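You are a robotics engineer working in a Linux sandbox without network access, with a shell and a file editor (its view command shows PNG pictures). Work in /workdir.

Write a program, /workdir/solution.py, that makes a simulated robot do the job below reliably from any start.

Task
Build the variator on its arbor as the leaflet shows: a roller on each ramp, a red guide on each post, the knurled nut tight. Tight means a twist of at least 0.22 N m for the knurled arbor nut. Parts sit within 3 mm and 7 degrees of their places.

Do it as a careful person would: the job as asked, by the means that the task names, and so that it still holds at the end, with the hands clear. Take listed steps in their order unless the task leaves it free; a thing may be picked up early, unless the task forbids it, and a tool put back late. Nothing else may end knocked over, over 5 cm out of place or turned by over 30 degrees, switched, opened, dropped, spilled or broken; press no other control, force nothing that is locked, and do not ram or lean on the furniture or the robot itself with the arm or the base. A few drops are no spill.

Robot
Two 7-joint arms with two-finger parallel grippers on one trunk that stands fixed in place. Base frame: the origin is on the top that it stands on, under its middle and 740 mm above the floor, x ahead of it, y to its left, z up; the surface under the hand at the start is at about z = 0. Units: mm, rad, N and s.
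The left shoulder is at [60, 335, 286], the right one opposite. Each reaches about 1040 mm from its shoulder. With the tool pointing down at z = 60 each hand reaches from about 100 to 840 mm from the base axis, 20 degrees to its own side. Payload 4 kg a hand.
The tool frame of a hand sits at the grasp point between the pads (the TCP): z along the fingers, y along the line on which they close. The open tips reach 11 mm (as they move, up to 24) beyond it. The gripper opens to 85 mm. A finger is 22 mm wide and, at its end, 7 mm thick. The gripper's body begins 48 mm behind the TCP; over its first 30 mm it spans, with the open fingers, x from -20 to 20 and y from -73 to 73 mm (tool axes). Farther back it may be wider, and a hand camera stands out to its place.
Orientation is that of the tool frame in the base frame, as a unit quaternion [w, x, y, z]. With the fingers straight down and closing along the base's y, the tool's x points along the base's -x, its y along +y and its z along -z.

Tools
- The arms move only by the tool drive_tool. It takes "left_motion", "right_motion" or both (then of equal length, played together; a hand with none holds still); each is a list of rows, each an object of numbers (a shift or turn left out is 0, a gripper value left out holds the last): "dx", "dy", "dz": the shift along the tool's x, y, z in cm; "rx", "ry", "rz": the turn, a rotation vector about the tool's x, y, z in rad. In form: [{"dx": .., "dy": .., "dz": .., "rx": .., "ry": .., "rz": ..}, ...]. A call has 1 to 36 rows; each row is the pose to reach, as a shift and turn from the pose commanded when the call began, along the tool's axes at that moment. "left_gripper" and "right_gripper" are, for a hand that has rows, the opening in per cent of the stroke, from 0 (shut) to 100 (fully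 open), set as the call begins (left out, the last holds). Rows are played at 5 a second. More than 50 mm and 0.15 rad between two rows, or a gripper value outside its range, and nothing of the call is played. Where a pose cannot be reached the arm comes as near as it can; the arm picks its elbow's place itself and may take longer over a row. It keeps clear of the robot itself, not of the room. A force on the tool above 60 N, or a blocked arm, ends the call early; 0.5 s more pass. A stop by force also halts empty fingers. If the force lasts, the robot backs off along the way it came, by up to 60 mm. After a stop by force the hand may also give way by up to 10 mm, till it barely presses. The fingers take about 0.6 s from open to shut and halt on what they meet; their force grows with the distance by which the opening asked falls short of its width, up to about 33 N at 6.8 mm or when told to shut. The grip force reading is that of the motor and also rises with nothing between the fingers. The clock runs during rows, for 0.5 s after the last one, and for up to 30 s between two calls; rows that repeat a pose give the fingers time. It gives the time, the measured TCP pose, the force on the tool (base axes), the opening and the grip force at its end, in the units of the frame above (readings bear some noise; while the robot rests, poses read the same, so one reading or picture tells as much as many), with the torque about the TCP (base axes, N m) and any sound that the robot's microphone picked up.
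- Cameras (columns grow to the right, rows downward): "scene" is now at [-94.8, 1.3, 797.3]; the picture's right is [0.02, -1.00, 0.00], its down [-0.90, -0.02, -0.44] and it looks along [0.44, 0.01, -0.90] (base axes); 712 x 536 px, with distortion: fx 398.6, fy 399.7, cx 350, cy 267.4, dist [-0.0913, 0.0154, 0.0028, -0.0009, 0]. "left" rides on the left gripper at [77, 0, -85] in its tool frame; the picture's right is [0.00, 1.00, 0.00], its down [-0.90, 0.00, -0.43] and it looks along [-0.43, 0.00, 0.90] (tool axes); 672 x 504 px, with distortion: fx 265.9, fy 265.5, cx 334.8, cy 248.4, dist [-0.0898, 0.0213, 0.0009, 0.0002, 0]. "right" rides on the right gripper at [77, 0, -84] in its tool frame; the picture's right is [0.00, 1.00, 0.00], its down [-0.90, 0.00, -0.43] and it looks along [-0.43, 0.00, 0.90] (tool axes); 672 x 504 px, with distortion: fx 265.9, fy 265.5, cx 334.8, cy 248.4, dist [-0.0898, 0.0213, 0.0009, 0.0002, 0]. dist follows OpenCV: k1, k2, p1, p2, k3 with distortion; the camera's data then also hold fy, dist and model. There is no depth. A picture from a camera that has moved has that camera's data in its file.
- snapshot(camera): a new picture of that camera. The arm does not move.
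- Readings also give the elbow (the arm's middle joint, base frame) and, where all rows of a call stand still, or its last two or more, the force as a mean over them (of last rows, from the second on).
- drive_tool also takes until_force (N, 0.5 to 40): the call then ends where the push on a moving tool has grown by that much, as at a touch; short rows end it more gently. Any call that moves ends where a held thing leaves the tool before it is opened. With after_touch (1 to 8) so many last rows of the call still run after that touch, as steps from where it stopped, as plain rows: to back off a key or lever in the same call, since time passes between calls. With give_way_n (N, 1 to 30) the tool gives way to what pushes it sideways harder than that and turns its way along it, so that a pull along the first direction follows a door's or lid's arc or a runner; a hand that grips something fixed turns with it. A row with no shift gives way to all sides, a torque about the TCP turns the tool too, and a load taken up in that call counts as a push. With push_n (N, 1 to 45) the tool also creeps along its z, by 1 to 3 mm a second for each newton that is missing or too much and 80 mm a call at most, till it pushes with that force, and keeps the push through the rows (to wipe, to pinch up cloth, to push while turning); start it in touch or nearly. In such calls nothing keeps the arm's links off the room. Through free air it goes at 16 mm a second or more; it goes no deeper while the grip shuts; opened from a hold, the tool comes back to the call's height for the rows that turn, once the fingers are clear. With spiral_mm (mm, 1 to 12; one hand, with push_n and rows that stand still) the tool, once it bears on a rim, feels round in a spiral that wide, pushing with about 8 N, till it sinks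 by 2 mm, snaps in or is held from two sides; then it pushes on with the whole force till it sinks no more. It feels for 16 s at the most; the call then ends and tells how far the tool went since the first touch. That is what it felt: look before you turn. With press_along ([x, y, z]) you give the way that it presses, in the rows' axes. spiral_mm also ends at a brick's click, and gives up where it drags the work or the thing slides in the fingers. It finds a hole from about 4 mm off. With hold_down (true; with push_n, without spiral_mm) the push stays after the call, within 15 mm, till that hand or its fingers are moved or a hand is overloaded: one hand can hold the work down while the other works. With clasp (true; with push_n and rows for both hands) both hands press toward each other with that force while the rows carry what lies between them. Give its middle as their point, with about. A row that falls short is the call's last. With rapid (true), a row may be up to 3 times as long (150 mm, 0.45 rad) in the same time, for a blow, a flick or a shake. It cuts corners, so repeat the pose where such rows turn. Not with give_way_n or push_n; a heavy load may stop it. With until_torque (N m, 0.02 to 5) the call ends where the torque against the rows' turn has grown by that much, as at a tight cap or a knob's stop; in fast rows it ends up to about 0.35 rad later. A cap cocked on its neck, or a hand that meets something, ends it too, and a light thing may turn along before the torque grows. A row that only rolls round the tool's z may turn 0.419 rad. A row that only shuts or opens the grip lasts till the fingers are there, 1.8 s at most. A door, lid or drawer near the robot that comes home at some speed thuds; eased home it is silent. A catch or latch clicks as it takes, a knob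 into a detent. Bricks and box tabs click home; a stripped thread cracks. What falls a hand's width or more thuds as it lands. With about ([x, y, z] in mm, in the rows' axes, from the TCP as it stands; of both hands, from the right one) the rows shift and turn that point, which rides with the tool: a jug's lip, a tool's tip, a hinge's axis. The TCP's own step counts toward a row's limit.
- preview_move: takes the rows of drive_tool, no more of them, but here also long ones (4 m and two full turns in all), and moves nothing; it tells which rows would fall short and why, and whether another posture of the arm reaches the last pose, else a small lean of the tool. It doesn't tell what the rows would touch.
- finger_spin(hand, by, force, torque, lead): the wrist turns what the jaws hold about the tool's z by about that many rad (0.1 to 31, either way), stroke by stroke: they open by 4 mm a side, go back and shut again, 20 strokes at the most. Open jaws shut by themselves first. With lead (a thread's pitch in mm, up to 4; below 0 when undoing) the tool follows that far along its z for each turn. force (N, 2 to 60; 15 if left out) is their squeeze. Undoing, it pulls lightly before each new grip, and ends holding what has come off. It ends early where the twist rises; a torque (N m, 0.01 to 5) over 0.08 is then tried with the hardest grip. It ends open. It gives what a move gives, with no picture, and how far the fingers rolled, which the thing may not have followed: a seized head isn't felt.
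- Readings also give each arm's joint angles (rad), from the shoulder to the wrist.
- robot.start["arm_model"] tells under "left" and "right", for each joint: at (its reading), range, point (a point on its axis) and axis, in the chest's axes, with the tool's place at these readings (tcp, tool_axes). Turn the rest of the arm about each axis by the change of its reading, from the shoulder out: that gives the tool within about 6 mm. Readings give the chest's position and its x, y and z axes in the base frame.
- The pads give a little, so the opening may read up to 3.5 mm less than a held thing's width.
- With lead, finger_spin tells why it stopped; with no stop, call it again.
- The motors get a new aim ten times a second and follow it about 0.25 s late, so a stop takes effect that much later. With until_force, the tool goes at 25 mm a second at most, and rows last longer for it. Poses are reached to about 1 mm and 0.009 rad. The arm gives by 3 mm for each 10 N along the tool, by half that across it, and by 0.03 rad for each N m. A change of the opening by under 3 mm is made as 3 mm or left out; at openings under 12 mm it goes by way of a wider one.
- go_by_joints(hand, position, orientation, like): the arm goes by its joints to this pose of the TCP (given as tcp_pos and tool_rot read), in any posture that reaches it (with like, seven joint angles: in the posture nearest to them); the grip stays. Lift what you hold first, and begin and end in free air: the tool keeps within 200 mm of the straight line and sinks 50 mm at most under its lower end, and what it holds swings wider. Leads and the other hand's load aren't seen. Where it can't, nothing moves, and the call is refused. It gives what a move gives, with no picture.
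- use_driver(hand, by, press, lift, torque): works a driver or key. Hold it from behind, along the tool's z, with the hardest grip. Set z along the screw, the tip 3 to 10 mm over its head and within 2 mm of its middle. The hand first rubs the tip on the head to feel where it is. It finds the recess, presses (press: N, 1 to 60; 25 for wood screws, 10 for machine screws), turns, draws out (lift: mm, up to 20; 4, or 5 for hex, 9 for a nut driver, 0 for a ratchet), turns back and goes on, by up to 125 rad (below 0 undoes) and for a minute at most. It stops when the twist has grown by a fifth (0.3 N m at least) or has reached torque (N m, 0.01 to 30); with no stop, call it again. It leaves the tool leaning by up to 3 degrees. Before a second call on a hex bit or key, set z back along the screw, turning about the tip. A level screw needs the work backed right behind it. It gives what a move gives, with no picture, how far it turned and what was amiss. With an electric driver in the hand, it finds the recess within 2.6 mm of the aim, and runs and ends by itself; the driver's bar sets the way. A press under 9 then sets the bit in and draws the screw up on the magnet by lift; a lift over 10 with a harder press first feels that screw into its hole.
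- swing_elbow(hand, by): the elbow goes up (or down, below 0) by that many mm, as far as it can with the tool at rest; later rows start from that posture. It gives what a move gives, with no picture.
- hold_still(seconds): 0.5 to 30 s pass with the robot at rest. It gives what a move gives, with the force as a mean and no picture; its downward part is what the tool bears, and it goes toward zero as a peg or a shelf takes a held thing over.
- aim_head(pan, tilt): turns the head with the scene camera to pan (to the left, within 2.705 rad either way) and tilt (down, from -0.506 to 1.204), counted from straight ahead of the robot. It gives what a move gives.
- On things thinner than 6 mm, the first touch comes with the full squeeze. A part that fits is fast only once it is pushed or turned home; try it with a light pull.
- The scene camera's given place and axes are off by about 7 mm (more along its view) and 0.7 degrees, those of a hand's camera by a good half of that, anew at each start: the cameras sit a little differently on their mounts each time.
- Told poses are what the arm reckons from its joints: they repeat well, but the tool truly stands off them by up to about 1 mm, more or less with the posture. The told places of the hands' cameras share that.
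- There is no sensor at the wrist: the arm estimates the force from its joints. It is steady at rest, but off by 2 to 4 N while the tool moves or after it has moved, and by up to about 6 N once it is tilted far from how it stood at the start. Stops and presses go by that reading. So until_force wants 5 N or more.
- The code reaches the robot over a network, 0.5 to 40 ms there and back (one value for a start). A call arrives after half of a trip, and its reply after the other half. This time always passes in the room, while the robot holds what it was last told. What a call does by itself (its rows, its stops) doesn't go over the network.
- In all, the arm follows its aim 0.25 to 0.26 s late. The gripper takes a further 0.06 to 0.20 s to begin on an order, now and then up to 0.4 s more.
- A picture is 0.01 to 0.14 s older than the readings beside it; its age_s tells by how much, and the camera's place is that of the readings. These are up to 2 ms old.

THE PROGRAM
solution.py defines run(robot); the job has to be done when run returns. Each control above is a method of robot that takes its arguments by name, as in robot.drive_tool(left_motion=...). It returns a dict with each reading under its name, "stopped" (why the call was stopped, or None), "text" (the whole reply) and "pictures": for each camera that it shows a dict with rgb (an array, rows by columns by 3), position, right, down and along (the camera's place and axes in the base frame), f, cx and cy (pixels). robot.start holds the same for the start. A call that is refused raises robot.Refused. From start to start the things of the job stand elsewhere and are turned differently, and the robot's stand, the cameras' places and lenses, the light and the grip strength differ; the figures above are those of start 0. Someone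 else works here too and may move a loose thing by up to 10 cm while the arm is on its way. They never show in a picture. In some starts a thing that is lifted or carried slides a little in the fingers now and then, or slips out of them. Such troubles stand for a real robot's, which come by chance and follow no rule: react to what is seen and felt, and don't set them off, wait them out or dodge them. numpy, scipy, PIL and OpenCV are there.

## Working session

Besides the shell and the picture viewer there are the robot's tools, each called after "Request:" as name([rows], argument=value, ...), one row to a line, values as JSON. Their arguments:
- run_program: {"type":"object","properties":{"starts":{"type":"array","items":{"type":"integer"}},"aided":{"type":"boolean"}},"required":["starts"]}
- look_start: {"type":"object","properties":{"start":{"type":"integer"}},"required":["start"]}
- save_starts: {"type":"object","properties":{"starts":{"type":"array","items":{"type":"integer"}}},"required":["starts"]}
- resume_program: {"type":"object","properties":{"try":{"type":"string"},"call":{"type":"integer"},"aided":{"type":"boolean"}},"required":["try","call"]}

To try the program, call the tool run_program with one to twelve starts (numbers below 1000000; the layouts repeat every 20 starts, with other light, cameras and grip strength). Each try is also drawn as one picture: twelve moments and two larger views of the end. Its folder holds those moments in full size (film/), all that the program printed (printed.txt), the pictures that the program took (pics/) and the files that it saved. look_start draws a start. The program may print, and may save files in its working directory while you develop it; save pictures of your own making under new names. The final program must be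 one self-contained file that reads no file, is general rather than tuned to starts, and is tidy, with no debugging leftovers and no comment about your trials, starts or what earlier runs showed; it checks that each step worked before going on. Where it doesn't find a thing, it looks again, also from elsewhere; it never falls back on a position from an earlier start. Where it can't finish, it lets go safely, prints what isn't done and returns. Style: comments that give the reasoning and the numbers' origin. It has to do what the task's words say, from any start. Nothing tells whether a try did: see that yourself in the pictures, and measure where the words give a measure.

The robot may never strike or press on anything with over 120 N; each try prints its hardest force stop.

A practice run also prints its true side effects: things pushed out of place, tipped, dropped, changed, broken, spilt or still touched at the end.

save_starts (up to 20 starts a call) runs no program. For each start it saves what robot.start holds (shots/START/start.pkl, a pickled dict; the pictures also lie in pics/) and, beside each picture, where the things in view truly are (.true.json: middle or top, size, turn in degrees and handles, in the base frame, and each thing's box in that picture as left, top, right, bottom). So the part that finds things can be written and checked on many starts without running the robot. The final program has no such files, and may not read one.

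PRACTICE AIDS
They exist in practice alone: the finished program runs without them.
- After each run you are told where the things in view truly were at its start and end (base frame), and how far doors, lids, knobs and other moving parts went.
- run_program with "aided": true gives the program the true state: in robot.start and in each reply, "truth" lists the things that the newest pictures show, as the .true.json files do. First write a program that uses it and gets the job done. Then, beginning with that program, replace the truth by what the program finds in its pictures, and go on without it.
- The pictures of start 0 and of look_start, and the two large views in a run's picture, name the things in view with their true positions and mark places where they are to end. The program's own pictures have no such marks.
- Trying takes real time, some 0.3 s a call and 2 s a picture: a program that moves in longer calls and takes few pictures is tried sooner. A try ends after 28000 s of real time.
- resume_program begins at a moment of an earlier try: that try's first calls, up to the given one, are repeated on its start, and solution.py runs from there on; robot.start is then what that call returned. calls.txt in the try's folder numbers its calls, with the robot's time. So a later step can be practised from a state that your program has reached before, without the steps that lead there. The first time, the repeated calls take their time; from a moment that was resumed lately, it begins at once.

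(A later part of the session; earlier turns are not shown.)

```bash
cd /workdir; ls; ls runs | tail -15; ls runs/032_start238 | head; ls runs/032_start238/pics | wc -l; cat runs/032_start238/printed.txt | head -60; df -h . | tail -1
```

```text
build.py
dev
pics
resume.py
runs
shots
solution.py
src
start0
truths.txt
030_start210
030_start213
031_start202
031_start210
031_start213
032_start230
032_start231
032_start232
032_start233
032_start234
032_start235
032_start236
032_start237
032_start238
032_start239
calls.txt
film
film.png
pics
printed.txt
solution.py
332
no way was found to move the roller; pushing it aside
no way was found to move the roller; pushing it aside
no way was found to move the roller; pushing it aside
no way was found to move the roller; pushing it aside
no way was found to move the roller; pushing it aside
no way was found to move the roller; pushing it aside
no way was found to move the roller; pushing it aside
no way was found to move the roller; pushing it aside
no way was found to move the roller; pushing it aside
Looking for the roller all over the bench.
no way was found to move the roller; pushing it aside
no way was found to move the roller; pushing it aside
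no way was found to move the roller; pushing it aside
no way was found to move the roller; pushing it aside
no way was found to move the roller; pushing it aside
no way was found to move the roller; pushing it aside
no way was found to move the roller; pushing it aside
no way was found to move the roller; pushing it aside
no way was found to move the roller; pushing it aside
no way was found to move the roller; pushing it aside
Not fitted: roller, roller, roller, roller, roller, ramp plate, guide, guide, guide, washer, nut
/dev/vda        252G  4.0G   78G   5% /
```

```bash
cd /workdir; cat src/80_job.py
```

```text
# ---------------------------------------------------------------- the job

# Outward and sideways offsets of the aim, for further tries at a seat with half a millimetre of play.
NUDGES = [(0, 0), (0, 0), (0, 0.7), (0, -0.7), (0.8, 0), (-0.8, 0), (0.8, 1.2), (0.8, -1.2)]

PITCH = 1.25        # of the arbor's thread
TIGHT = 0.22        # N m, as the task asks; the nut is drawn up to twice that if the grip allows
DOUBT = 0.06        # N m by which the arm's reading of a twist scatters
HEAD_AIMS = [(0.0, 1.1), (0.3, 1.0), (-0.3, 1.0), (0.0, 0.8)]      # pan and tilt; the first shows the whole table


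class Job:
    def __init__(self, robot):
        self.robot, self.bench = robot, Bench(robot)
        self.finder = Finder(self.bench)
        self.spots = []         # bare places to set parts down
        self.ruler = None       # the board's pose as the head's camera shows it

    def head_view(self):
        return View(self.robot.snapshot(camera="scene")["pictures"]["scene"])

    def get_bearings(self):
        """Find the arbor and the leaflet, measure the cameras' mounts and look for all parts."""
        bench = self.bench
        for arm in bench.arms:
            bench.park(arm)
        for pan, tilt in HEAD_AIMS:
            self.robot.aim_head(pan=pan, tilt=tilt)
            view = self.head_view()
            arbor = find_arbor(view)
            if arbor is not None:
                break
        else:
            raise Miss("the arbor was not found")
        # That camera's told pose is rough, so the board's outline serves as its ruler.
        self.ruler = fit(BOARD, arbor, [view], (3, 3, 15, 0.01, 0.01, 0.02), 6)
        leaflet = find_leaflet(view, self.ruler)
        bench.arbor, bench.board, bench.leaflet = arbor, arbor, arbor @ leaflet
        views = []
        for arm in bench.arms[::-1]:
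            calibrate(bench, arm)
            bench.board, bench.leaflet = bench.arbor, bench.arbor @ leaflet
            _log(arm.name, 'fix', arm.fix[:3, 3], rotvec(arm.fix) * 100, 'arbor', bench.arbor[:3, 3], heading(bench.arbor[:3, 0]) * 100, 'leaflet', bench.leaflet[:3, 3], heading(bench.leaflet[:3, 0]) * 100)  #DEV
            views += self.finder.overview(arm)
        self.finder.take_stock(views)
        self.spots = self.finder.survey.bare_spots
        return True

    def follow_board(self):
        """The board stands loose on the table. If it has been shifted, all that is on it has gone along."""
        bench, view = self.bench, self.head_view()
        # An arm may hide much of the outline, so only a good match elsewhere counts.
        if match(BOARD, self.ruler, [view]) > 0.4:
            return
        change = find_board(view, self.ruler)
        if match(BOARD, self.ruler @ change, [view]) < 0.55:
            return
        print("The board has been shifted.")
        moved = bench.board @ change @ inverse(bench.board)
        for part in bench.parts:
            if part.pose is not None and bench.floor(part.pose[None, :3, 3])[0] > 0:
                part.pose = moved @ part.pose
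        self.ruler, bench.board, bench.arbor = self.ruler @ change, moved @ bench.board, moved @ bench.arbor
        self.spots = [apply(moved, spot) if spot[2] else spot for spot in self.spots
                      if spot[2] or bench.room(spot[None], [(BOARD, bench.board)]) >= 30]

    def free_spots(self, part):
        """The bare places that no other part has come near since."""
        need, others = max(30, part.kind.radius + 10), self.bench.solids(part)
        return [spot for spot in self.spots if self.bench.room(spot + grid([0], [0], [10, 60]), others, need) >= need]

    def plan(self, part, holder=None):
        return Plan(self.bench, part, self.free_spots(part), holder)

    # -- one move of a part

    def grasp(self, part, arm, grip, span):
        """Bring open fingers down round a part and shut them."""
        bench, kind = self.bench, part.kind
        tool = part.pose @ grip
        above = pose(32 * way_out(tool))
        bench.travel(arm, above @ tool, span + PICK_PLAY)
        if not arm.allowed([blend(above @ tool, tool, share) for share in (0.5, 1)]):
            arm.barred.append(tool)
            raise Miss(f"the {arm.name} arm cannot get down to the {kind.name} that way")
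        # The last look before the grip is taken in the same posture, so the arm's own errors drop out.
        view, others = arm.look(), bench.solids(part)
        T = fit(kind.shape, part.pose, [view], (1, 1, 0, 0, 0, 0.04), 4, others)
        score = match(kind.shape, T, [view], others)
        _log('  hover', T[:3, 3] - part.pose[:3, 3], 'score %.2f' % score)  #DEV
        if score < 0.7 * SEEN:
            bench.snags.append(tool)
            raise Miss(f"the {kind.name} is no longer seen where it was")
        part.pose, tool = T, T @ grip
        arm.move(blend(tool, above @ tool, 0.75), pace=0.2)
        # Far out, the arm may stay short without any touch; a second approach takes that out.
        for _ in range(2):
            touched = arm.feel(tool, way_out(tool), 10, 4)
            short = (arm.tcp[:3, 3] - tool[:3, 3]) @ way_out(tool) > 1.5
            if touched or not short:
                break
        if short:
            bench.snags.append(tool)
            raise Miss(f"the fingers met something beside the {kind.name}")
        # The pads will centre the part and square it up; along them it stays as it stands.
        arm.jaws(0)
        off = inverse(tool) @ arm.tcp
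        _log('  grip', arm.tcp[:3, 3] - tool[:3, 3], 'width', arm.width, span, arm.force)  #DEV
        arm.grip, arm.span = grip @ shift(off[0, 3], 0, off[2, 3]), span
        if not arm.holding():
            bench.snags.append(tool)
            raise Miss(f"the jaws shut to {arm.width:.0f} mm on the {kind.name}")

    def lift(self, arm):
        """Raise the load clear of its neighbours and, if it is on the shaft, of that."""
        T, height = arm.aim @ inverse(arm.grip), 30
        if apart(T, self.bench.arbor) < 12:
            height = max(height, SHAFT_TOP + 6 - apply(T, arm.load.kind.cloud)[:, 2].min())
        arm.move(shift(z=height) @ arm.aim, pace=0.15)

    def release(self, arm, play, height=30):
        arm.load = None
        arm.jaws(arm.span + play)
        arm.move(pose(height * way_out(arm.aim)) @ arm.aim, pace=0.2)

    def check_load(self, arm, view):
        """Look how the part sits in the fingers, where it may have slid."""
        kind = arm.load.kind
        arm.check_grip()
        held, axes, has_slid = arm.tcp @ inverse(arm.grip), arm.tcp[:3, :3], False
        T = fit(kind.shape, held, [view], (0.4, 0.25, 0.25, 0.004, 0.01, 0.01), 3, axes=axes)
        score = match(kind.shape, T, [view])
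        # Between the pads it can slide in their plane and turn about the line of the grip.
        pads = arm.tcp @ shift(z=fingertip(arm.span) - 3)
        poses = [pads @ spin(y=turn) @ inverse(pads) @ held for turn in steps(0.6, 0.06)]
        for _, S in search(kind.shape, poses, grid(steps(1.5, 0.75), [0], steps(9, 0.75)) @ axes.T, [view], 0.8)[:3]:
            S = fit(kind.shape, S, [view], (0.5, 0.25, 1.5, 0.004, 0.06, 0.01), 2, axes=axes)
            slid = match(kind.shape, S, [view])
            # A shift along the line of sight hardly shows, and a small part can be fitted wrongly that way.
            shown = view.project(apply(nearest_twin(kind, T, S), kind.cloud)) - view.project(apply(T, kind.cloud))
            if np.linalg.norm(shown, axis=1).mean() < 2.5:
                continue
            if slid > score:  #DEV
                _log('     alt %.2f' % slid, (inverse(arm.tcp) @ S - inverse(arm.grip))[:3, 3], axes.T @ rotvec(S @ inverse(held)) * 100)  #DEV
            # One view of so few edges allows chance matches of up to 0.35.
            if slid > max(1.2 * score + 0.05, 0.42):
                T, score, has_slid = S, (slid - 0.05) / 1.2, True
        _log('  load %.2f' % score, (inverse(arm.tcp) @ T - inverse(arm.grip))[:3, 3], axes.T @ rotvec(T @ inverse(held)) * 100, 'w', arm.width)  #DEV
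        _held(arm)  #DEV
        arm.grip, arm.load.pose = inverse(T) @ arm.tcp, T
        if has_slid:
            raise Miss(f"the {kind.name} has slid in the fingers")

    def check_arbor(self, arm, view):
        """Measure the arbor, and the pulley and the plate on it, from where the arm now stands."""
        bench = self.bench
        shape, known = (PULLEY.shape, bench.of(PULLEY)[0].pose) if arm.load.kind is ROLLER else (ARBOR, bench.arbor)
        moved = seen_beside(bench, shape, known, view)
        _log('  stack', moved[:3, 3])  #DEV
        arbor, others = moved @ bench.arbor, [thing for thing in bench.solids() if thing[0] not in (ARBOR, CLEATS)]
        if in_plain_view(ARBOR, arbor, [view], others) and match(ARBOR, arbor, [view], others) < 1.3 * SEEN:
            raise Miss("the arbor is not where it was")
        bench.arbor = arbor
        for part in bench.parts:
            if part.fitted:
                part.pose = moved @ part.pose
        track_stack(bench, [view])

    def aim_at(self, arm, plan):
        """Look at the load and its goal, and give the tool's pose for letting go."""
        def seat():
            return min(free_seats(self.bench, part.kind), key=lambda S: apart(S, plan.goal))

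        part, view = arm.load, arm.look()
        self.check_load(arm, view)
        if plan.seating:
            before = seat()
            self.check_arbor(arm, view)
            plan.goal = seat() @ inverse(before) @ plan.goal
        return shift(z=plan.rise) @ nearest_twin(part.kind, part.pose, plan.goal) @ arm.grip

    def lower(self, arm, tool, catch):
        """Go down to a pose; the load may meet something from catch above it. Tell how far it stays short."""
        height = arm.aim[2, 3] - tool[2, 3]
        arm.move(shift(z=max(height - 2, catch + 3)) @ tool, pace=0.2)
        if height > catch + 7:
            arm.feel(shift(z=catch + 3) @ tool, UP, 12, 4)
        _log('  pause', arm.tcp[:3, 3] - tool[:3, 3])  #DEV
        # A millimetre more than needed makes sure that the part bears, or that its bevel guides it in.
        touched = arm.feel(shift(z=-1.2) @ tool, UP, 12, np.clip(catch / 4, 2, 4))
        _log('  down', touched, arm.tcp[:3, 3] - tool[:3, 3], arm.force)  #DEV
        return arm.tcp[2, 3] - tool[2, 3]

    def insert(self, arm, plan, tool):
        """Bring the load down into its seat."""
        kind = arm.load.kind
        if kind in STACK:
            # The shaft stands firm, so a part that catches on it can feel its way round.
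            if self.lower(arm, tool, plan.catch) < 3:
                return
            for _ in range(3):
                arm.look()  #DEV
                arm.read(self.robot.drive_tool(**arm.rows([arm.aim]), push_n=10, spiral_mm=3,
                                               press_along=(-arm.aim[2, :3]).tolist()))
                _log('  spiral', arm.tcp[:3, 3] - tool[:3, 3], arm.force)  #DEV
                # No step on the shaft is so near to a seat: the rest is what it has slid down in the fingers.
                if arm.tcp[2, 3] - tool[2, 3] < 6:
                    return
        else:
            # The pulley would only be dragged round by that, so the part is lifted and aimed anew.
            for outward, sideways in NUDGES:
                radial = spin(z=heading((plan.goal - self.bench.arbor)[:3, 3]))
                nudge = pose(apply(radial, (outward, sideways, 0)))
                if self.lower(arm, nudge @ tool, plan.catch) < min(3, 0.35 * plan.catch):
                    return
                arm.look()  #DEV
                arm.move(shift(z=plan.catch + 10) @ tool, pace=0.2)
                tool = self.aim_at(arm, plan)
        raise Miss(f"the {kind.name} did not go into its seat")

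    def put(self, arm, plan):
        part = arm.load
        foot = apply(plan.goal, part.kind.cloud)[:, 2].min()
        height = SHAFT_TOP + 12 - foot if plan.seating else 25
        self.bench.travel(arm, shift(z=height) @ plan.goal @ arm.grip)
        tool = self.aim_at(arm, plan)
        _log('  put', 'seat' if plan.seating else 'stage', (tool @ inverse(arm.grip))[:3, 3], 'rise', plan.rise, 'lean %.2f' % slant(-tool[:3, 2]))  #DEV
        if not plan.seating:
            if self.lower(arm, shift(z=0.9) @ tool, 2) > 3:
                self.spots = [spot for spot in self.spots if apart(pose(spot), plan.goal) > 20]
                raise Miss(f"something is in the way where the {part.kind.name} was to be set down")
            part.staged += 1
        elif part.kind is NUT:
            # The nut comes to rest on the thread about 8 mm above its seat.
            arm.move(shift(z=arm.aim[2, 3] - tool[2, 3] - 3) @ tool, pace=0.2)
            arm.feel(tool, UP, 6, 1.5)
            _log('  nut down', arm.tcp[:3, 3] - tool[:3, 3], arm.force)  #DEV
            return self.run_down(arm, part)
        else:
            self.insert(arm, plan, tool)
        arm.look()  #DEV
        part.pose = shift(z=-plan.rise) @ tool @ inverse(arm.grip)
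        self.release(arm, plan.play, max(height, 25))

    # -- the nut

    def run_down(self, arm, nut):
        """Spin the nut down its thread and tighten it. Whether it is home then is seen afterwards."""
        arm.load = None
        # The hand follows the thread's lead, also if the nut does not, so it stops just under the seat.
        while (arm.tcp @ inverse(arm.grip))[2, 3] > STACK[NUT] - 1.5:
            height = arm.tcp[2, 3]
            reply = arm.read(self.robot.finger_spin(hand=arm.name, by=12.5, lead=PITCH, torque=TIGHT))
            _log('  spin', (arm.tcp @ inverse(arm.grip))[:3, 3], arm.force, arm.width, {k: v for k, v in reply.items() if k in ('stopped', 'fingers rolled', 'strokes')})  #DEV
            if reply["stopped"] or arm.tcp[2, 3] > height - 0.5:
                break
        nut.pose = self.bench.arbor @ shift(z=max(STACK[NUT], (arm.tcp @ inverse(arm.grip))[2, 3]))
        nut.tight = self.tighten(arm) > TIGHT + DOUBT
        self.release(arm, 10)

    def tighten(self, arm):
        """Turn the nut on in small steps with the hardest grip, and give the twist that it has borne.

        A stroke back can drag the nut loose by some degrees, so the last turn is made here, one way only."""
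        def turn():
            if arm.drive([arm.aim @ spin(z=0.03)] * 3, free=False) or differ(arm.tcp, start)[0] > 4:
                raise Miss("the hand strayed from the nut")
            _nut(arm)  #DEV
            return -arm.moment @ arm.tcp[:3, 2]

        start, roll = arm.aim, arm.posture[5]
        arm.follow(lambda share: start @ spin(z=-share * roll))     # back to the middle of the wrist's range
        idle = np.mean([turn() for _ in range(4)])      # what the arm reads with open jaws
        arm.jaws(0)
        twists, borne = [0.0], 0.0
        # The pads bite and slip by turns, every 30 degrees of the knurl; 40 steps give them two bites.
        while len(twists) <= 40 and borne < 2 * TIGHT:
            twists.append(turn() - idle)
            borne = max(borne, np.mean(twists[-2:]))
        _log('  twist %.2f' % borne, 'idle %.2f' % idle, np.array(twists))  #DEV
        return borne

    def work_nut(self, nut):
        """The nut is on the shaft but not home and tight: turn it on, or back it off to start it anew."""
        arm, *hold = reach_for(self.bench, nut, [hold for hold in NUT.holds if on_axis(hold[0])], 0.2, PICK_PLAY)
        self.grasp(nut, arm, *hold)
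        if not nut.tight:
            return self.run_down(arm, nut)
        nut.tight = False
        # Each call raises it by two turns, as far as the thread's start, 8 mm above the seat.
        for _ in range(int(np.ceil((STACK[NUT] + 7.5 - nut.pose[2, 3]) / (2 * PITCH)))):
            arm.read(self.robot.finger_spin(hand=arm.name, by=-4 * PI, lead=-PITCH, force=60))
        nut.pose = self.bench.arbor @ shift(z=STACK[NUT] + 8)
        self.release(arm, 10)

    # -- putting things right

    def shove(self, part):
        """Where the fingers have no room round a part, push it aside a little."""
        arm, grip, _ = reach_for(self.bench, part, shoves(self.bench, part), 0.6, 0)
        tool = part.pose @ grip
        way = unit((part.pose[:3, 3] - apply(tool, (0, 0, fingertip(0)))) * (1, 1, 0))
        part.shoved.append(way)
        self.bench.travel(arm, shift(z=25) @ tool, 0)
        arm.move(shift(z=10) @ tool, pace=0.2)
        if not arm.feel(tool, UP, 8, 2):
            arm.feel(pose(SHOVE * way) @ tool, -way, 8, 1.5)
        _log('  shove', way, arm.tcp[:3, 3] - tool[:3, 3], arm.force)  #DEV
        arm.move(shift(z=30) @ arm.aim, pace=0.2)

    def set_down(self):
        """Put what a hand holds on a bare spot, with the fingers straight down, however it sits in them."""
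        bench, arm = self.bench, self.bench.active
        if not (arm and arm.load):
            return True
        part, tools = arm.load, [arm.facing(spot) for spot in self.free_spots(arm.load)]
        points = np.vstack([apply(inverse(arm.grip), part.kind.cloud), hand_points(round(arm.span))])
        tools = [T @ shift(z=-points[:, 2].max()) for T in tools]
        tools = [T for T in tools if arm.strain(T[None])[0] < 2 and bench.freedom(arm, shift(z=20) @ T, arm.span) > 18]
        if not tools:
            raise Miss(f"no place was found for the {part.kind.name}")
        tool = min(tools, key=lambda T: apart(T, arm.aim))
        self.spots = [spot for spot in self.spots if apart(pose(spot), tool) > 1]       # another one next time
        bench.travel(arm, shift(z=25) @ tool)
        arm.feel(shift(z=-2) @ tool, UP, 8, 3)
        part.pose = arm.tcp @ inverse(arm.grip)
        self.release(arm, PICK_PLAY)
        return True

    def square_up(self):
        """The guides lock the plate to the pulley, so both can be turned to the leaflet's bearing by the hub."""
        bench, plate = self.bench, self.bench.of(PLATE)[0]
        turn = wrap(heading(bench.arbor[:3, 0]) - heading(plate.pose[:3, 0]), 2 * PI / 3)
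        if abs(turn) < 0.06:        # half of the 7 degrees allowed
            return True
        _log('  square up %.1f' % np.degrees(turn))  #DEV
        arm, *hold = reach_for(bench, plate, PLATE.holds, 0.3, PICK_PLAY)
        self.grasp(plate, arm, *hold)
        moved = bench.arbor @ spin(z=turn) @ inverse(bench.arbor)
        arm.move(moved @ arm.aim, pace=0.2)
        for part in bench.parts:
            if part.fitted:
                part.pose = moved @ part.pose
        self.release(arm, PICK_PLAY)
        views = self.finder.close_ups(apply(plate.pose, PLATE.middle), plate)
        track_stack(bench, views)
        self.finder.recheck(views)
        return False

    def recover(self):
        """After a miss: note a lost part, loosen empty jaws, and draw the hand up out of the work."""
        bench, arm = self.bench, self.bench.active
        if arm is None:
            return
        if arm.load and not arm.holding():
            part, arm.load = arm.load, None
            under = (arm.tcp @ inverse(arm.grip))[:3, 3]
            part.pose = part.kind.lying(part.kind.rests[0], [*under[:2], bench.floor(under[None])[0]])
        with suppress(Miss, self.robot.Refused):
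            if not arm.load:
                arm.jaws(arm.width + 3)
            if bench.freedom(arm, arm.aim, arm.width) < 12:
                arm.move(pose(40 * way_out(arm.aim)) @ arm.aim, pace=0.2)

    # -- the whole

    def note_if_seated(self, part):
        """Mark a part as fitted if it was seen well within the 3 mm and 7 degrees of a free seat."""
        kind = part.kind
        for seat in free_seats(self.bench, kind):
            seat = nearest_twin(kind, part.pose, seat @ shift(-1.3 * (kind is ROLLER)))
            way, angle = differ(part.pose, seat)
            if way < 10:  #DEV
                _log('  seat off', part.pose[:3, 3] - seat[:3, 3], 'angle %.1f' % np.degrees(angle))  #DEV
            if way < 2.3 and angle < 0.1 and (part.tight or kind is not NUT):
                turn = heading((part.pose @ inverse(seat))[:3, 0]) * (kind in (PULLEY, PLATE))
                part.pose, part.fitted = seat @ spin(z=turn), True
        return part.fitted

    def advance(self, part):
        """Look where a part is, and take it one move nearer to its seat."""
        bench, plan = self.bench, None
        self.follow_board()
        if not (bench.active and bench.active.load):
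            self.finder.locate(part)
            _found(part)  #DEV
            if self.note_if_seated(part):
                return
            if part.kind is NUT and apart(part.pose, bench.arbor) < 4 and slant(part.pose[:3, 2]) < 0.2:
                return self.work_nut(part)
            try:
                plan = self.plan(part)
            except Stuck as stuck:
                print(f"{stuck}; pushing it aside")
                return self.shove(part)
            _log('  plan', plan.arm.name, 'cost %.1f' % plan.cost, 'span', plan.span, 'seat' if plan.seating else 'stage', 'rise', plan.rise, 'lean %.2f' % slant(-(part.pose @ plan.grip)[:3, 2]), inverse(plan.grip)[:3, 3])  #DEV
            self.grasp(part, plan.arm, plan.grip, plan.span)
            plan.arm.load = part
            self.lift(plan.arm)
            _held(plan.arm)  #DEV
        arm = bench.active
        try:
            # A seat is so narrow that the hold counts as it really turned out.
            plan = plan if plan and not plan.seating else self.plan(part, arm)
        except Stuck as stuck:
            print(f"{stuck}; setting it down")
            self.set_down()
        else:
            self.put(arm, plan)

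    def persist(self, step, tries):
        """Repeat a step until it tells that it is done."""
        for _ in range(tries):
            try:
                if step():
                    return True
            except (Miss, self.robot.Refused) as miss:
                print(miss)
                self.recover()
        return False

    def fit_part(self, part):
        for arm in self.bench.arms:
            arm.barred.clear()
        for _ in range(2):
            # Turning a guide over takes up to three moves; the rest is for slips and misses.
            if self.persist(lambda: self.advance(part) or part.fitted, 10):
                return True
            if self.persist(self.set_down, 2):
                part.pose = None        # what was taken for it may be something else, so the search begins anew
        return False

    def build(self):
        """Fit the parts in the leaflet's order. One that is later missed in its seat comes up again."""
        bench = self.bench
        for _ in range(2 * len(bench.parts)):
            _checkpoint(self)  #DEV
            part = next((part for part in bench.parts if not part.fitted), None)
            if part is None:
                return
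            if part.kind is WASHER:
                self.persist(self.square_up, 3)
            if not self.fit_part(part):
                return

    def clear_hands(self):
        if self.bench.active:
            self.bench.park(self.bench.active)
        return True


def run(robot):
    job = Job(robot)
    if job.persist(job.get_bearings, 3):
        job.build()
    job.persist(job.set_down, 4)
    job.persist(job.clear_hands, 3)
    undone = [part.kind.name for part in job.bench.parts if not part.fitted]
    print("Not fitted: " + ", ".join(undone) if undone else "The variator is built and its nut is tight.")
```

View /workdir/runs/032_start238/film.png

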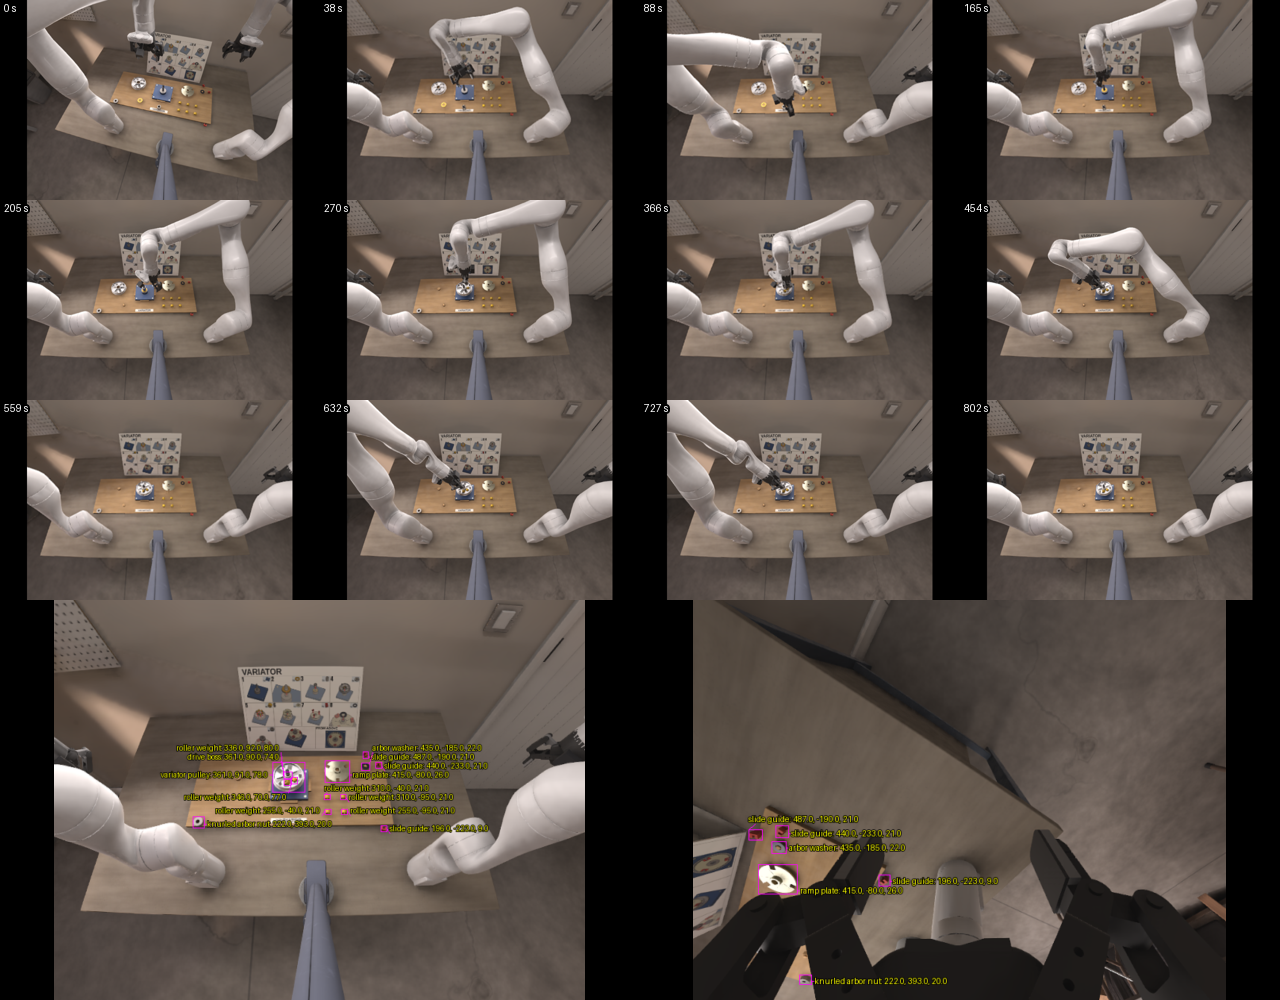

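```bash
cd /workdir; cat src/70_planning.py; cat src/25_kinds.py
```

```text
# ---------------------------------------------------------------- planning

# What a part can catch on as it comes down: the pocket's walls, the post, or else the shaft's top.
CATCH = {ROLLER: STACK[PULLEY] + 19.1, GUIDE: STACK[PULLEY] + 41}
STEEPEST = 1.06     # lean of the tool, 60 degrees: beyond it the finger links meet the table
PICK_PLAY = 7       # the jaws open this much wider than a part to come down round it
SHOVE = 14          # the fingers' way when they push a part: about its own width
GRAZE = 0.7         # the tips may bear on the floor by this much; the arm gives 0.3 mm for each N


def nearest_twin(kind, T, seat):
    """Of all the turns in which a part fills the seat alike, the one nearest to the pose T."""
    if kind.round:
        axis = seat[:3, 2] * (1 if seat[:3, 2] @ T[:3, 2] >= 0 else -1)
        turn = unit(np.cross(T[:3, 2], axis)) * np.arccos(min(1.0, T[:3, 2] @ axis))
        return pose(seat[:3, 3], pose(turn=turn)[:3, :3] @ T[:3, :3])
    return min(seat @ kind.twins, key=lambda S: differ(S, T)[1])


def seats(bench, kind):
    """The places where parts of this kind belong."""
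    pulley, plate = bench.of(PULLEY)[0].pose, bench.of(PLATE)[0].pose
    if kind is ROLLER:
        # It comes to rest at the foot of its ramp, 25 mm from the axis; the fingers need 1.5 mm more.
        return [pulley @ pocket @ shift(26.5, 0, 20.3) @ spin(x=PI / 2) for pocket in SIXTHS]
    if kind is GUIDE:
        # Its slot has to take the post and its foot the plate's notch, so it goes midway between them.
        midway = blend(pulley @ shift(z=33), nearest_twin(PLATE, pulley, plate), 0.5)
        return [midway @ post @ shift(38.4, 0, 3.5) for post in THIRDS]
    turn = heading((pulley if kind is PLATE else bench.arbor)[:3, 0])
    return [pose(bench.arbor[:3, 3] + STACK[kind] * UP, (0, 0, turn))]


def free_seats(bench, kind):
    taken = [part.pose for part in bench.of(kind) if part.fitted]
    return [seat for seat in seats(bench, kind) if all(apart(seat, T) > 8 for T in taken)]


def on_axis(grip):
    """Whether a hold has the part's middle on the tool's axis, as it must be for the wrist to spin it."""
    return np.hypot(*inverse(grip)[:2, 3]) < 1.5


def way_out(tool):
    """The most upward way along which open pads slide off a part."""
    return unit(UP - tool[:3, 1] * tool[2, 1])


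class Station:
    """Where a part is gripped or let go: for each hold, the costs of the part's likeliest poses there.

    Reach and lean are rated for all at once; the slow test for clearance is made only of the favourites."""

    CHOICE = 60         # poses that are kept for each hold

    def __init__(self, bench, arm, part, holds, usable, poses, costs, lean, play, drop=0.0):
        self.bench, self.arm, self.part, self.holds, self.poses = bench, arm, part, holds, np.array(poses)
        self.play, self.drop = play, drop       # how much wider the jaws open; how high it may be let go
        self.usual = 0.6 + 0.2 * drop           # stands for the cost of clearance until that is tested
        self.rises = {}
        self.places = np.zeros((len(holds), self.CHOICE), int)
        self.costs = np.full(self.places.shape, np.inf)
        floors, ups = bench.floor(self.poses[:, :3, 3]), self.poses[:, 2, :3]
        for hold in np.flatnonzero(usable):
            grip, width, _ = holds[hold]
            leans, slopes = slant(-(ups @ grip[:3, :3])), np.abs(ups @ grip[:3, 1])
            places = np.flatnonzero((leans <= lean) & (slopes < 0.5))
            lowest = (ups[places] @ apply(grip, hand_corners(width)).T).min(1) + self.poses[places, 2, 3]
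            places = places[lowest + drop + GRAZE > floors[places]]
            if len(places):
                rated = (costs + 2 * leans + 2.5 * leans ** 4 + 3 * slopes)[places]
                rated += arm.strain(self.poses[places] @ grip)
                best = np.argsort(rated)[:self.CHOICE]
                self.places[hold, :len(best)], self.costs[hold, :len(best)] = places[best], rated[best] + self.usual
        self.least = self.costs.min(1)

    def clearance(self, T, grip, width):
        """The cost of bringing the hand here: infinite if it would touch anything."""
        bench, tool = self.bench, T @ grip
        others, shut = bench.solids(self.part), apply(tool, hand_points(round(width)))
        barred = sum(np.less(differ(tool, S), (70, 0.4)).all() for S in self.arm.barred)
        if (barred > 1 or bench.room(shut, bench.floors, 1) < -GRAZE or bench.room(shut, others, 1) < 0.4
                or bench.room(apply(tool, WRIST_POINTS), others, 13) < 13):
            return np.inf
        opened = apply(tool, hand_points(round(width + self.play)))
        swept = np.vstack([opened + rise * way_out(tool) for rise in (0, 8, 22)])
        # Beside the board the fingers have to pass its edge, which is known to a millimetre or so.
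        low = swept[swept[:, 2] < BOARD_TOP - 1]
        room = min(bench.room(swept, others, 6), bench.room(low, bench.floors[1:2], 7) - 1)
        if room < 0.4 or bench.room(swept, [(self.part.kind.shape, T)], 1) < 0.4:
            return np.inf
        # The robot stops an arm some 15 to 30 mm short of its own body.
        aloof = bench.room(apply(tool, hand_points(85)), bench.body, 32)
        snags = sum(apart(tool, snag) < 12 and abs(tool[:3, 1] @ snag[:3, 1]) > 0.9 for snag in bench.snags)
        return 0.15 * (6 - room) + 0.3 * (32 - aloof) + 3 * snags + 8 * barred

    def settle(self, hold):
        """Test the favourite for a hold. Gives (the part's pose, its rise) if that was tested before."""
        which = hold, self.costs[hold].argmin()
        T, (grip, width, _) = self.poses[self.places[which]], self.holds[hold]
        if which in self.rises:
            return T, self.rises[which]
        best = np.inf, 0.0
        for rise in np.arange(self.drop, -0.1, -0.75):
            cost = self.clearance(shift(z=rise) @ T, grip, width) + 0.25 * rise
            if cost >= best[0]:
                break
            best = cost, rise
        self.costs[which] += best[0] - self.usual
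        self.rises[which], self.least[hold] = best[1], self.costs[hold].min()
        return None


def cheapest(choices):
    """The best of (arm, costs of the holds, stations): (cost, arm, hold, stations, their results), or None."""
    while True:
        totals = [costs + sum(station.least for station in stations) for _, costs, stations in choices]
        best = int(np.argmin([total.min() for total in totals]))
        hold, (arm, _, stations) = int(totals[best].argmin()), choices[best]
        if totals[best][hold] == np.inf:
            return None
        results = []
        for station in stations:
            results.append(station.settle(hold))
            if results[-1] is None:
                break
        else:
            return totals[best][hold], arm, hold, stations, results


def reach_for(bench, part, holds, lean, play):
    """The best way to get at a part that stays where it is: (arm, grip, width)."""
    costs, everyone = np.array([cost for _, _, cost in holds]), np.ones(len(holds), bool)
    poses = part.pose @ (part.kind.twins if play else np.eye(4)[None])
    best = cheapest([(arm, costs, [Station(bench, arm, part, holds, everyone, poses,
                                           0.6 * (arm is not bench.active), lean, play)]) for arm in bench.arms])
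    if best is None:
        raise Miss(f"no way was found to get at the {part.kind.name}")
    _, arm, hold, _, [(T, _)] = best
    return arm, inverse(part.pose) @ T @ holds[hold][0], holds[hold][1]


def shoves(bench, part):
    """Holds with shut jaws beside a part's top, from where they can push it toward more room."""
    cloud, others, holds = apply(part.pose, part.kind.cloud), bench.solids(part), []
    for turn in yaws(8):
        way = turn[:3, 0]
        cost = sum(10 - bench.room(cloud + 2 * UP + share * SHOVE * way, bench.floors[1:] + others, 10)
                   for share in (0.5, 1)) / 5 + sum(4 * (way @ tried > 0.9) for tried in part.shoved)
        for roll, lean, depth in product(yaws(4), (0, -0.5, 0.5), (7, 3.5, 2)):
            tips = np.r_[part.pose[:2, 3], cloud[:, 2].max() - depth + 11 * np.sin(abs(lean))]
            tool = pose(tips) @ turn @ roll @ spin(y=lean) @ OUTWARD @ shift(z=-fingertip(0))
            while fingers(0).gap(apply(inverse(tool), cloud)).min() < 2.5:
                tool = pose(-1.5 * way) @ tool
            if bench.room(apply(pose(SHOVE * way) @ tool, hand_points(0)), others, 1) > 0:
                holds.append((inverse(part.pose) @ tool, 0, cost + 3 / depth))
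    if not holds:
        raise Miss(f"the {part.kind.name} cannot be pushed anywhere")
    return holds


def ease_of_regrip(bench, kind, turn, spot):
    """The cost of taking a part up again that is set down so, with the arm that suits it."""
    lean = slant(turn[:3, 2]) / 2 * (kind is not ROLLER)
    if not 0.3 < lean < 1.25:       # upright, or upside down and so two moves from it
        return min(arm.strain(arm.facing(spot + 30 * UP)[None])[0] for arm in bench.arms)
    # To be stood up it is gripped from half way toward its top, with the camera on the low side.
    tool = pose(spot + 12 * UP, (0, 0, heading(turn[:3, 2]))) @ spin(y=lean) @ OUTWARD @ shift(z=-24)
    cost = min(arm.strain(tool[None])[0] for arm in bench.arms)
    clear = cost < np.inf and bench.room(apply(tool, hand_points(24)), bench.floors + bench.solids(), 4) > 3
    return cost if clear else np.inf


def goals(bench, part, spots):
    """Where a part may be put, the best sorts first: (least cost, poses, their costs, lean, play, drop)."""
    kind = part.kind
    # The nut is spun by the wrist, so the tool has to stand along the shaft. Between the posts and the
    # other rollers there is room only for upright fingers that open by a millimetre each.
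    lean, play = {ROLLER: (0.12, 2), NUT: (0.12, 8)}.get(kind, (0.55, 6))
    shifts = (0, -1, 1) if kind is ROLLER else (0,)         # a roller finds the foot of its ramp by itself
    poses = [seat @ shift(x) @ kind.twins for seat in free_seats(bench, kind) for x in shifts]
    yield 0.0, np.vstack(poses), 0.0, lean, play, kind.drop

    def like(turn):
        if kind.round:
            return abs(abs(part.pose[2, 2]) - abs(turn[2, 2])) < 0.1
        return part.pose[2, :3] @ turn[2, :3] > 0.95

    ready = kind.rests[0]
    again = 3 * like(ready) + 20 * (like(ready) and part.staged > 0)
    # Let go at a tilt of 15 degrees, well short of toppling, a part rocks back onto its foot.
    tipped = [spin(y=a) for a in (0.26, -0.26)] + [spin(x=a) for a in (0.26, -0.26)] * (not kind.round)
    sorts = [(2.0 + again, [ready]), (6.0 + again, [T @ ready for T in tipped] * (not like(ready))),
             (14.0, [turn for turn in kind.rests[1:] if not like(turn)] * (not like(ready) and not kind.round)),
             (26.0, [turn for turn in kind.rests[1:] if like(turn)])]
    for least, rests in sorted(sorts, key=lambda sort: sort[0]):
        poses, costs = [], []
        for rest, yaw in product(rests, yaws(16)):
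            lying = kind.lying(yaw @ rest, (0, 0, 0)) @ (kind.twins if kind is ROLLER else kind.twins[::24])
            for spot in spots:
                way = apart(part.pose, pose(spot)) + apart(pose(spot), bench.arbor)
                cost = ease_of_regrip(bench, kind, yaw @ rest, spot) + way / 700
                if cost < 4:
                    poses.extend(pose(spot) @ lying)
                    costs.extend([least + cost] * len(lying))
        if poses:
            yield least, poses, np.array(costs), STEEPEST, PICK_PLAY, 0.75


class Stuck(Miss):
    """No hold and goal go together: the fingers lack room, or the part sits badly in them."""


class Plan:
    """How a part is moved once: to its seat, or to a bare spot where it can be gripped better."""

    def __init__(self, bench, part, spots, holder=None):
        """With a holder, that arm has the part already and only its goal is chosen."""
        kind = part.kind
        holds = [(holder.grip, holder.span, 0.0)] if holder else kind.holds
        costs, everyone = np.array([cost for _, _, cost in holds]), np.ones(len(holds), bool)
        picks = {holder: []} if holder else {
            arm: [Station(bench, arm, part, holds, everyone, part.pose @ kind.twins,
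                          0.6 * (arm is not bench.active), STEEPEST, PICK_PLAY)] for arm in bench.arms}
        best, choices = None, []
        for least, *goal in goals(bench, part, spots):
            if best and best[0] < least + 2:
                break
            for arm, pick in picks.items():
                usable = np.isfinite(pick[0].least) if pick else everyone
                if kind is NUT and least == 0:
                    usable = usable & [on_axis(grip) for grip, _, _ in holds]
                choices.append((arm, costs, pick + [Station(bench, arm, part, holds, usable, *goal)]))
            best = cheapest(choices)
            if best and best[0] < 4:
                break
        if best is None:
            raise Stuck(f"no way was found to move the {kind.name}")
        _, self.arm, hold, stations, results = best
        self.cost = best[0]  #DEV
        grip, self.span, _ = holds[hold]
        self.grip = grip if holder else inverse(part.pose) @ results[0][0] @ grip
        goal, self.rise = results[-1]
        self.goal = goal @ grip @ inverse(self.grip)
        self.play = stations[-1].play
        self.seating = apart(self.goal, bench.arbor) < 50
        self.catch = CATCH.get(kind, SHAFT_TOP) - apply(self.goal, kind.cloud)[:, 2].min() - self.rise


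# ---------------------------------------------------------------- kinds of parts

OUTWARD = spin(x=PI)        # a tool with its fingers down and its camera toward x
UPRIGHT, ON_EDGE = np.eye(4), spin(y=PI / 2)


def yaws(count, period=2 * PI):
    return [spin(z=period * k / count) for k in range(count)]


def tilts(*rings):
    """Turns that tip z by each (angle, number of directions)."""
    return [T @ spin(y=angle) for angle, count in rings for T in yaws(count)]


def grips(width, height, frames, lean, depths, offsets=(0,)):
    """Ways to hold a part: (tool pose in its axes, width, cost).

    The pads close along a frame's y on a point of the part's axis at this height. The tool leans
    about y by up to lean, the tips pass the point by a depth, and the pads may sit to one side."""
    return [(shift(z=height) @ frame @ spin(y=tip) @ OUTWARD @ shift(offset, 0, depth - fingertip(width)),
             width, 0.5 * depths.index(depth) + 0.08 * abs(offset) + 0.2 * abs(wrap(tip, PI / 2)))
            for frame, tip, depth, offset in product(frames, steps(lean, PI / 12), depths, offsets)]


class Kind:
    """What is common to all parts of one sort."""

    def __init__(self, name, shape, holds, rests=(UPRIGHT,), askew=(), twins=(), colour=None, count=1, drop=0.0,
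                 plain=False):
        self.name, self.shape, self.colour, self.count = name, shape, colour, count
        self.holds = holds
        self.plain = plain      # a flat ring: it matches well where it is, and fairly on any other rim
        self.drop = drop        # how far above its seat it may be let go, where the fingers reach no lower
        self.rests = rests      # the ways it lies on a level top; the first is the way it is fitted
        self.round = not shape.boxes
        # Turns of a part that leans on something, and turns that leave it looking the same.
        self.askew = askew or tilts((0.35, 6), (0.7, 12), (1.1, 16), (PI / 2, 24))
        self.twins = np.array(twins or [flip @ T for flip in (UPRIGHT, spin(y=PI)) for T in yaws(24)])
        self.cloud = shape.bulk(4.0)
        self.radius = np.hypot(*self.cloud[:, :2].T).max()
        self.middle = np.mean(shape.bounds, axis=0) * UP

    def lying(self, turn, point):
        """Its pose when it is turned so and rests on a level top at point."""
        return pose(point) @ shift(z=-apply(turn, self.cloud)[:, 2].min()) @ turn

    def turns(self, thorough):
        """Turns to try on pictures; they lie 15 degrees apart about the vertical."""
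        if self.round:
            return [UPRIGHT] + self.askew if thorough else [UPRIGHT] + tilts((PI / 2, 24))[:12] * (len(self.rests) > 1)
        about = yaws(24 // len(self.twins), 2 * PI / len(self.twins))
        return [T @ rest for rest in self.rests for T in about] + self.askew * thorough

    def tidy(self, T):
        """The same pose of a round part, written with its z upward and its y level."""
        if not self.round:
            return T
        axis = T[:3, 2] * (1 if T[2, 2] >= 0 else -1)
        return pose(T[:3, 3]) @ spin(z=heading(axis)) @ spin(y=slant(axis))


ACROSS, BY_ENDS, BY_HUB = [UPRIGHT], [spin(x=PI / 2)], yaws(8, 2 * PI / 3)
SIDES, CORNERS = (0, -4, 4), (0, -4, 4, -8, 8)
LEANING_DISC = [lean @ T for lean in tilts((0.2, 6), (0.45, 10), (0.75, 16)) for T in yaws(10, 2 * PI / 3)]

SPACER = Kind("spacer", ring(7.8, 18, 5), grips(36, 0, ACROSS, 0.8, (4.5, 2.5, 1.5, 0), CORNERS),
              colour="yellow", drop=6, plain=True)
BOSS = Kind("drive boss", ring(8, 12, 33, 0.8),
            grips(24, 3, ACROSS, PI / 2, (5, 2.5), CORNERS) + grips(33, 0, BY_ENDS, 0, (6, 3), SIDES),
            rests=(UPRIGHT, ON_EDGE))
PULLEY = Kind("pulley", pulley_shape(), grips(31, 24, BY_HUB, 0.5, (3.6, 1.0, -1.2)),
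              askew=LEANING_DISC, twins=yaws(3))
# In the pulley the fingers have to stay above the hub, so a roller is taken by the top of its ends.
# The shallowest holds are for one that has fallen into the pulley the wrong way.
ROLLER = Kind("roller", ring(3, 9, 14),
              grips(14, 0, BY_ENDS, 0, (-3.5, 2, -5.5), CORNERS)
              + grips(18, 0, ACROSS, PI / 2, (4, 1.5, -1, -3.2), CORNERS),
              rests=(ON_EDGE, UPRIGHT), colour="yellow", count=6, drop=6)
PLATE = Kind("ramp plate", plate_shape(), grips(26, 9, BY_HUB, 0.3, (3.2, 0.4)),
             askew=LEANING_DISC, twins=yaws(3))
# A guide may lie on any of its six faces; on its side it may also tip onto its foot by 24 degrees.
GUIDE = Kind("guide", guide_shape(),
             grips(18, 4.25, yaws(2), PI, (3.2, 1), CORNERS)
             + grips(12, 0, [spin(z=PI / 2), spin(z=-PI / 2)], PI, (4, 1.5), CORNERS)
             + grips(17, 0, [spin(x=PI / 2), spin(x=-PI / 2)], PI, (4, 1.5), CORNERS),
             rests=(UPRIGHT, spin(y=PI / 2), spin(y=-PI / 2), spin(x=PI / 2), spin(x=-PI / 2),
                    spin(x=1.15), spin(x=-1.15), spin(x=PI)),
             askew=[lean @ T for T in yaws(15)
                    for lean in tilts((0.4, 7), (0.8, 12), (1.2, 15), (1.6, 16), (2.0, 15), (2.4, 11), (2.8, 6))],
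             twins=yaws(1), colour="red", count=3, drop=1.5)
# The pads splay at their very ends and may squeeze a thin part out, so the washer is taken deep.
WASHER = Kind("washer", ring(6.6, 15, 3), grips(30, 0, ACROSS, 0.8, (6, 4, 2, 1, 0), CORNERS), drop=4, plain=True)
NUT = Kind("nut", ring(6.8, 17, 15, 1.7), grips(34, 0, ACROSS, PI / 2, (5.5, 2.5, 0), CORNERS),
           rests=(UPRIGHT, ON_EDGE))
ORDER = [SPACER, BOSS, PULLEY, ROLLER, PLATE, GUIDE, WASHER, NUT]       # as the leaflet lists them

SHOULDER, SHAFT_TOP = 98.5, 114.0       # where the shaft narrows to its thread, and where that ends
# Heights on the arbor: its collar ends at 52 mm, and each part adds its own thickness.
STACK = {SPACER: 54.5, BOSS: 73.5, PULLEY: 57.0, PLATE: 90.0, WASHER: 103.5, NUT: 112.5}
```

```bash
cd /workdir; ls runs/032_start238/pics | grep png | tr '\n' ' '; echo; sed -n 1,5p runs/032_start238/calls.txt | cut -c1-250; wc -l runs/032_start238/calls.txt; cat /tmp/t30.py; cat /tmp/pc.py
```

```text
000_left.png 000_right.png 000_scene.png 010_scene.png 014_right.png 017_right.png 020_right.png 024_right.png 027_right.png 031_right.png 034_right.png 038_right.png 041_right.png 045_right.png 048_right.png 051_right.png 055_right.png 061_left.png 064_left.png 067_left.png 071_left.png 074_left.png 078_left.png 081_left.png 085_left.png 089_left.png 092_left.png 095_left.png 099_left.png 102_left.png 103_scene.png 106_left.png 109_left.png 112_left.png 121_right.png 129_right.png 136_scene.png 139_right.png 142_right.png 145_right.png 146_scene.png 149_right.png 152_right.png 155_right.png 159_right.png 167_right.png 174_scene.png 177_right.png 180_right.png 183_right.png 184_scene.png 187_right.png 190_right.png 193_right.png 197_right.png 205_right.png 212_scene.png 215_right.png 218_right.png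 221_right.png 222_scene.png 225_right.png 228_right.png 231_right.png 235_right.png 243_right.png 249_scene.png 252_right.png 255_right.png 258_right.png 259_scene.png 262_right.png 265_right.png 268_right.png 272_right.png 280_right.png 286_scene.png 289_right.png 292_right.png 295_right.png 303_scene.png 306_right.png 309_right.png 312_right.png 320_scene.png 323_right.png 326_right.png 329_right.png 337_scene.png 340_right.png 343_right.png 346_right.png 354_scene.png 357_right.png 360_right.png 363_right.png 370_scene.png 373_right.png 376_right.png 379_right.png 386_scene.png 389_right.png 392_right.png 395_right.png 402_scene.png 405_right.png 408_right.png 411_right.png 418_scene.png 421_right.png 424_right.png 427_right.png 434_scene.png 437_right.png 440_right.png 443_right.png 446_right.png 449_right.png 452_right.png 455_right.png 460_left.png 463_left.png 467_left.png 470_left.png 473_left.png 476_left.png 479_left.png 483_left.png 486_left.png 489_left.png 496_scene.png 499_left.png 502_left.png 505_left.png 512_scene.png 515_left.png 518_left.png 521_left.png 528_scene.png 531_left.png 534_left.png 537_left.png 544_scene.png 547_left.png 550_left.png 553_left.png 560_scene.png 563_left.png 566_left.png 569_left.png 576_scene.png 579_left.png 582_left.png 585_left.png 592_scene.png 595_left.png 598_left.png 601_left.png 608_scene.png 611_left.png 614_left.png 617_left.png 624_scene.png 627_left.png 630_left.png 633_left.png 
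1 0.1 s preview_move
2 4.4 s drive_tool
3 8.7 s drive_tool
4 8.8 s preview_move
5 13.1 s drive_tool
611 runs/032_start238/calls.txt
exec(open('/workdir/dev/lib.py').read())
def load(run,name):
    p=json.load(open(f'runs/{run}/pics/{name}.json'));p['rgb']=cv2.imread(f'runs/{run}/pics/{name}.png')[:,:,::-1].copy();return View(p)
def tool(v):
    R=np.array([[0,1,0],[-0.9,0,-0.43],[-0.43,0,0.9]]).T;u,_,w=np.linalg.svd(R)
    return v.told@inverse(pose(CAMERA,u@w))
# pc.py half RUN:call:x,y,z ... crops round a point
exec(open('/workdir/dev/lib.py').read())
h=float(sys.argv[1]);ims=[];C={}
for a in sys.argv[2:]:
    r,n,c=a.split(':')
    if r not in C: C={r:run_views('runs/'+r)}
    V=C[r];n=max(k for k in V if k<=int(n));ims.append(overlay([],V[n],np.array(eval(c),float),h,330))
while len(ims)%4 and len(ims)>4: ims.append(ims[0]*0)
cam.save('a.png',np.vstack([np.hstack(ims[i:i+4]) for i in range(0,len(ims),4)]))
```

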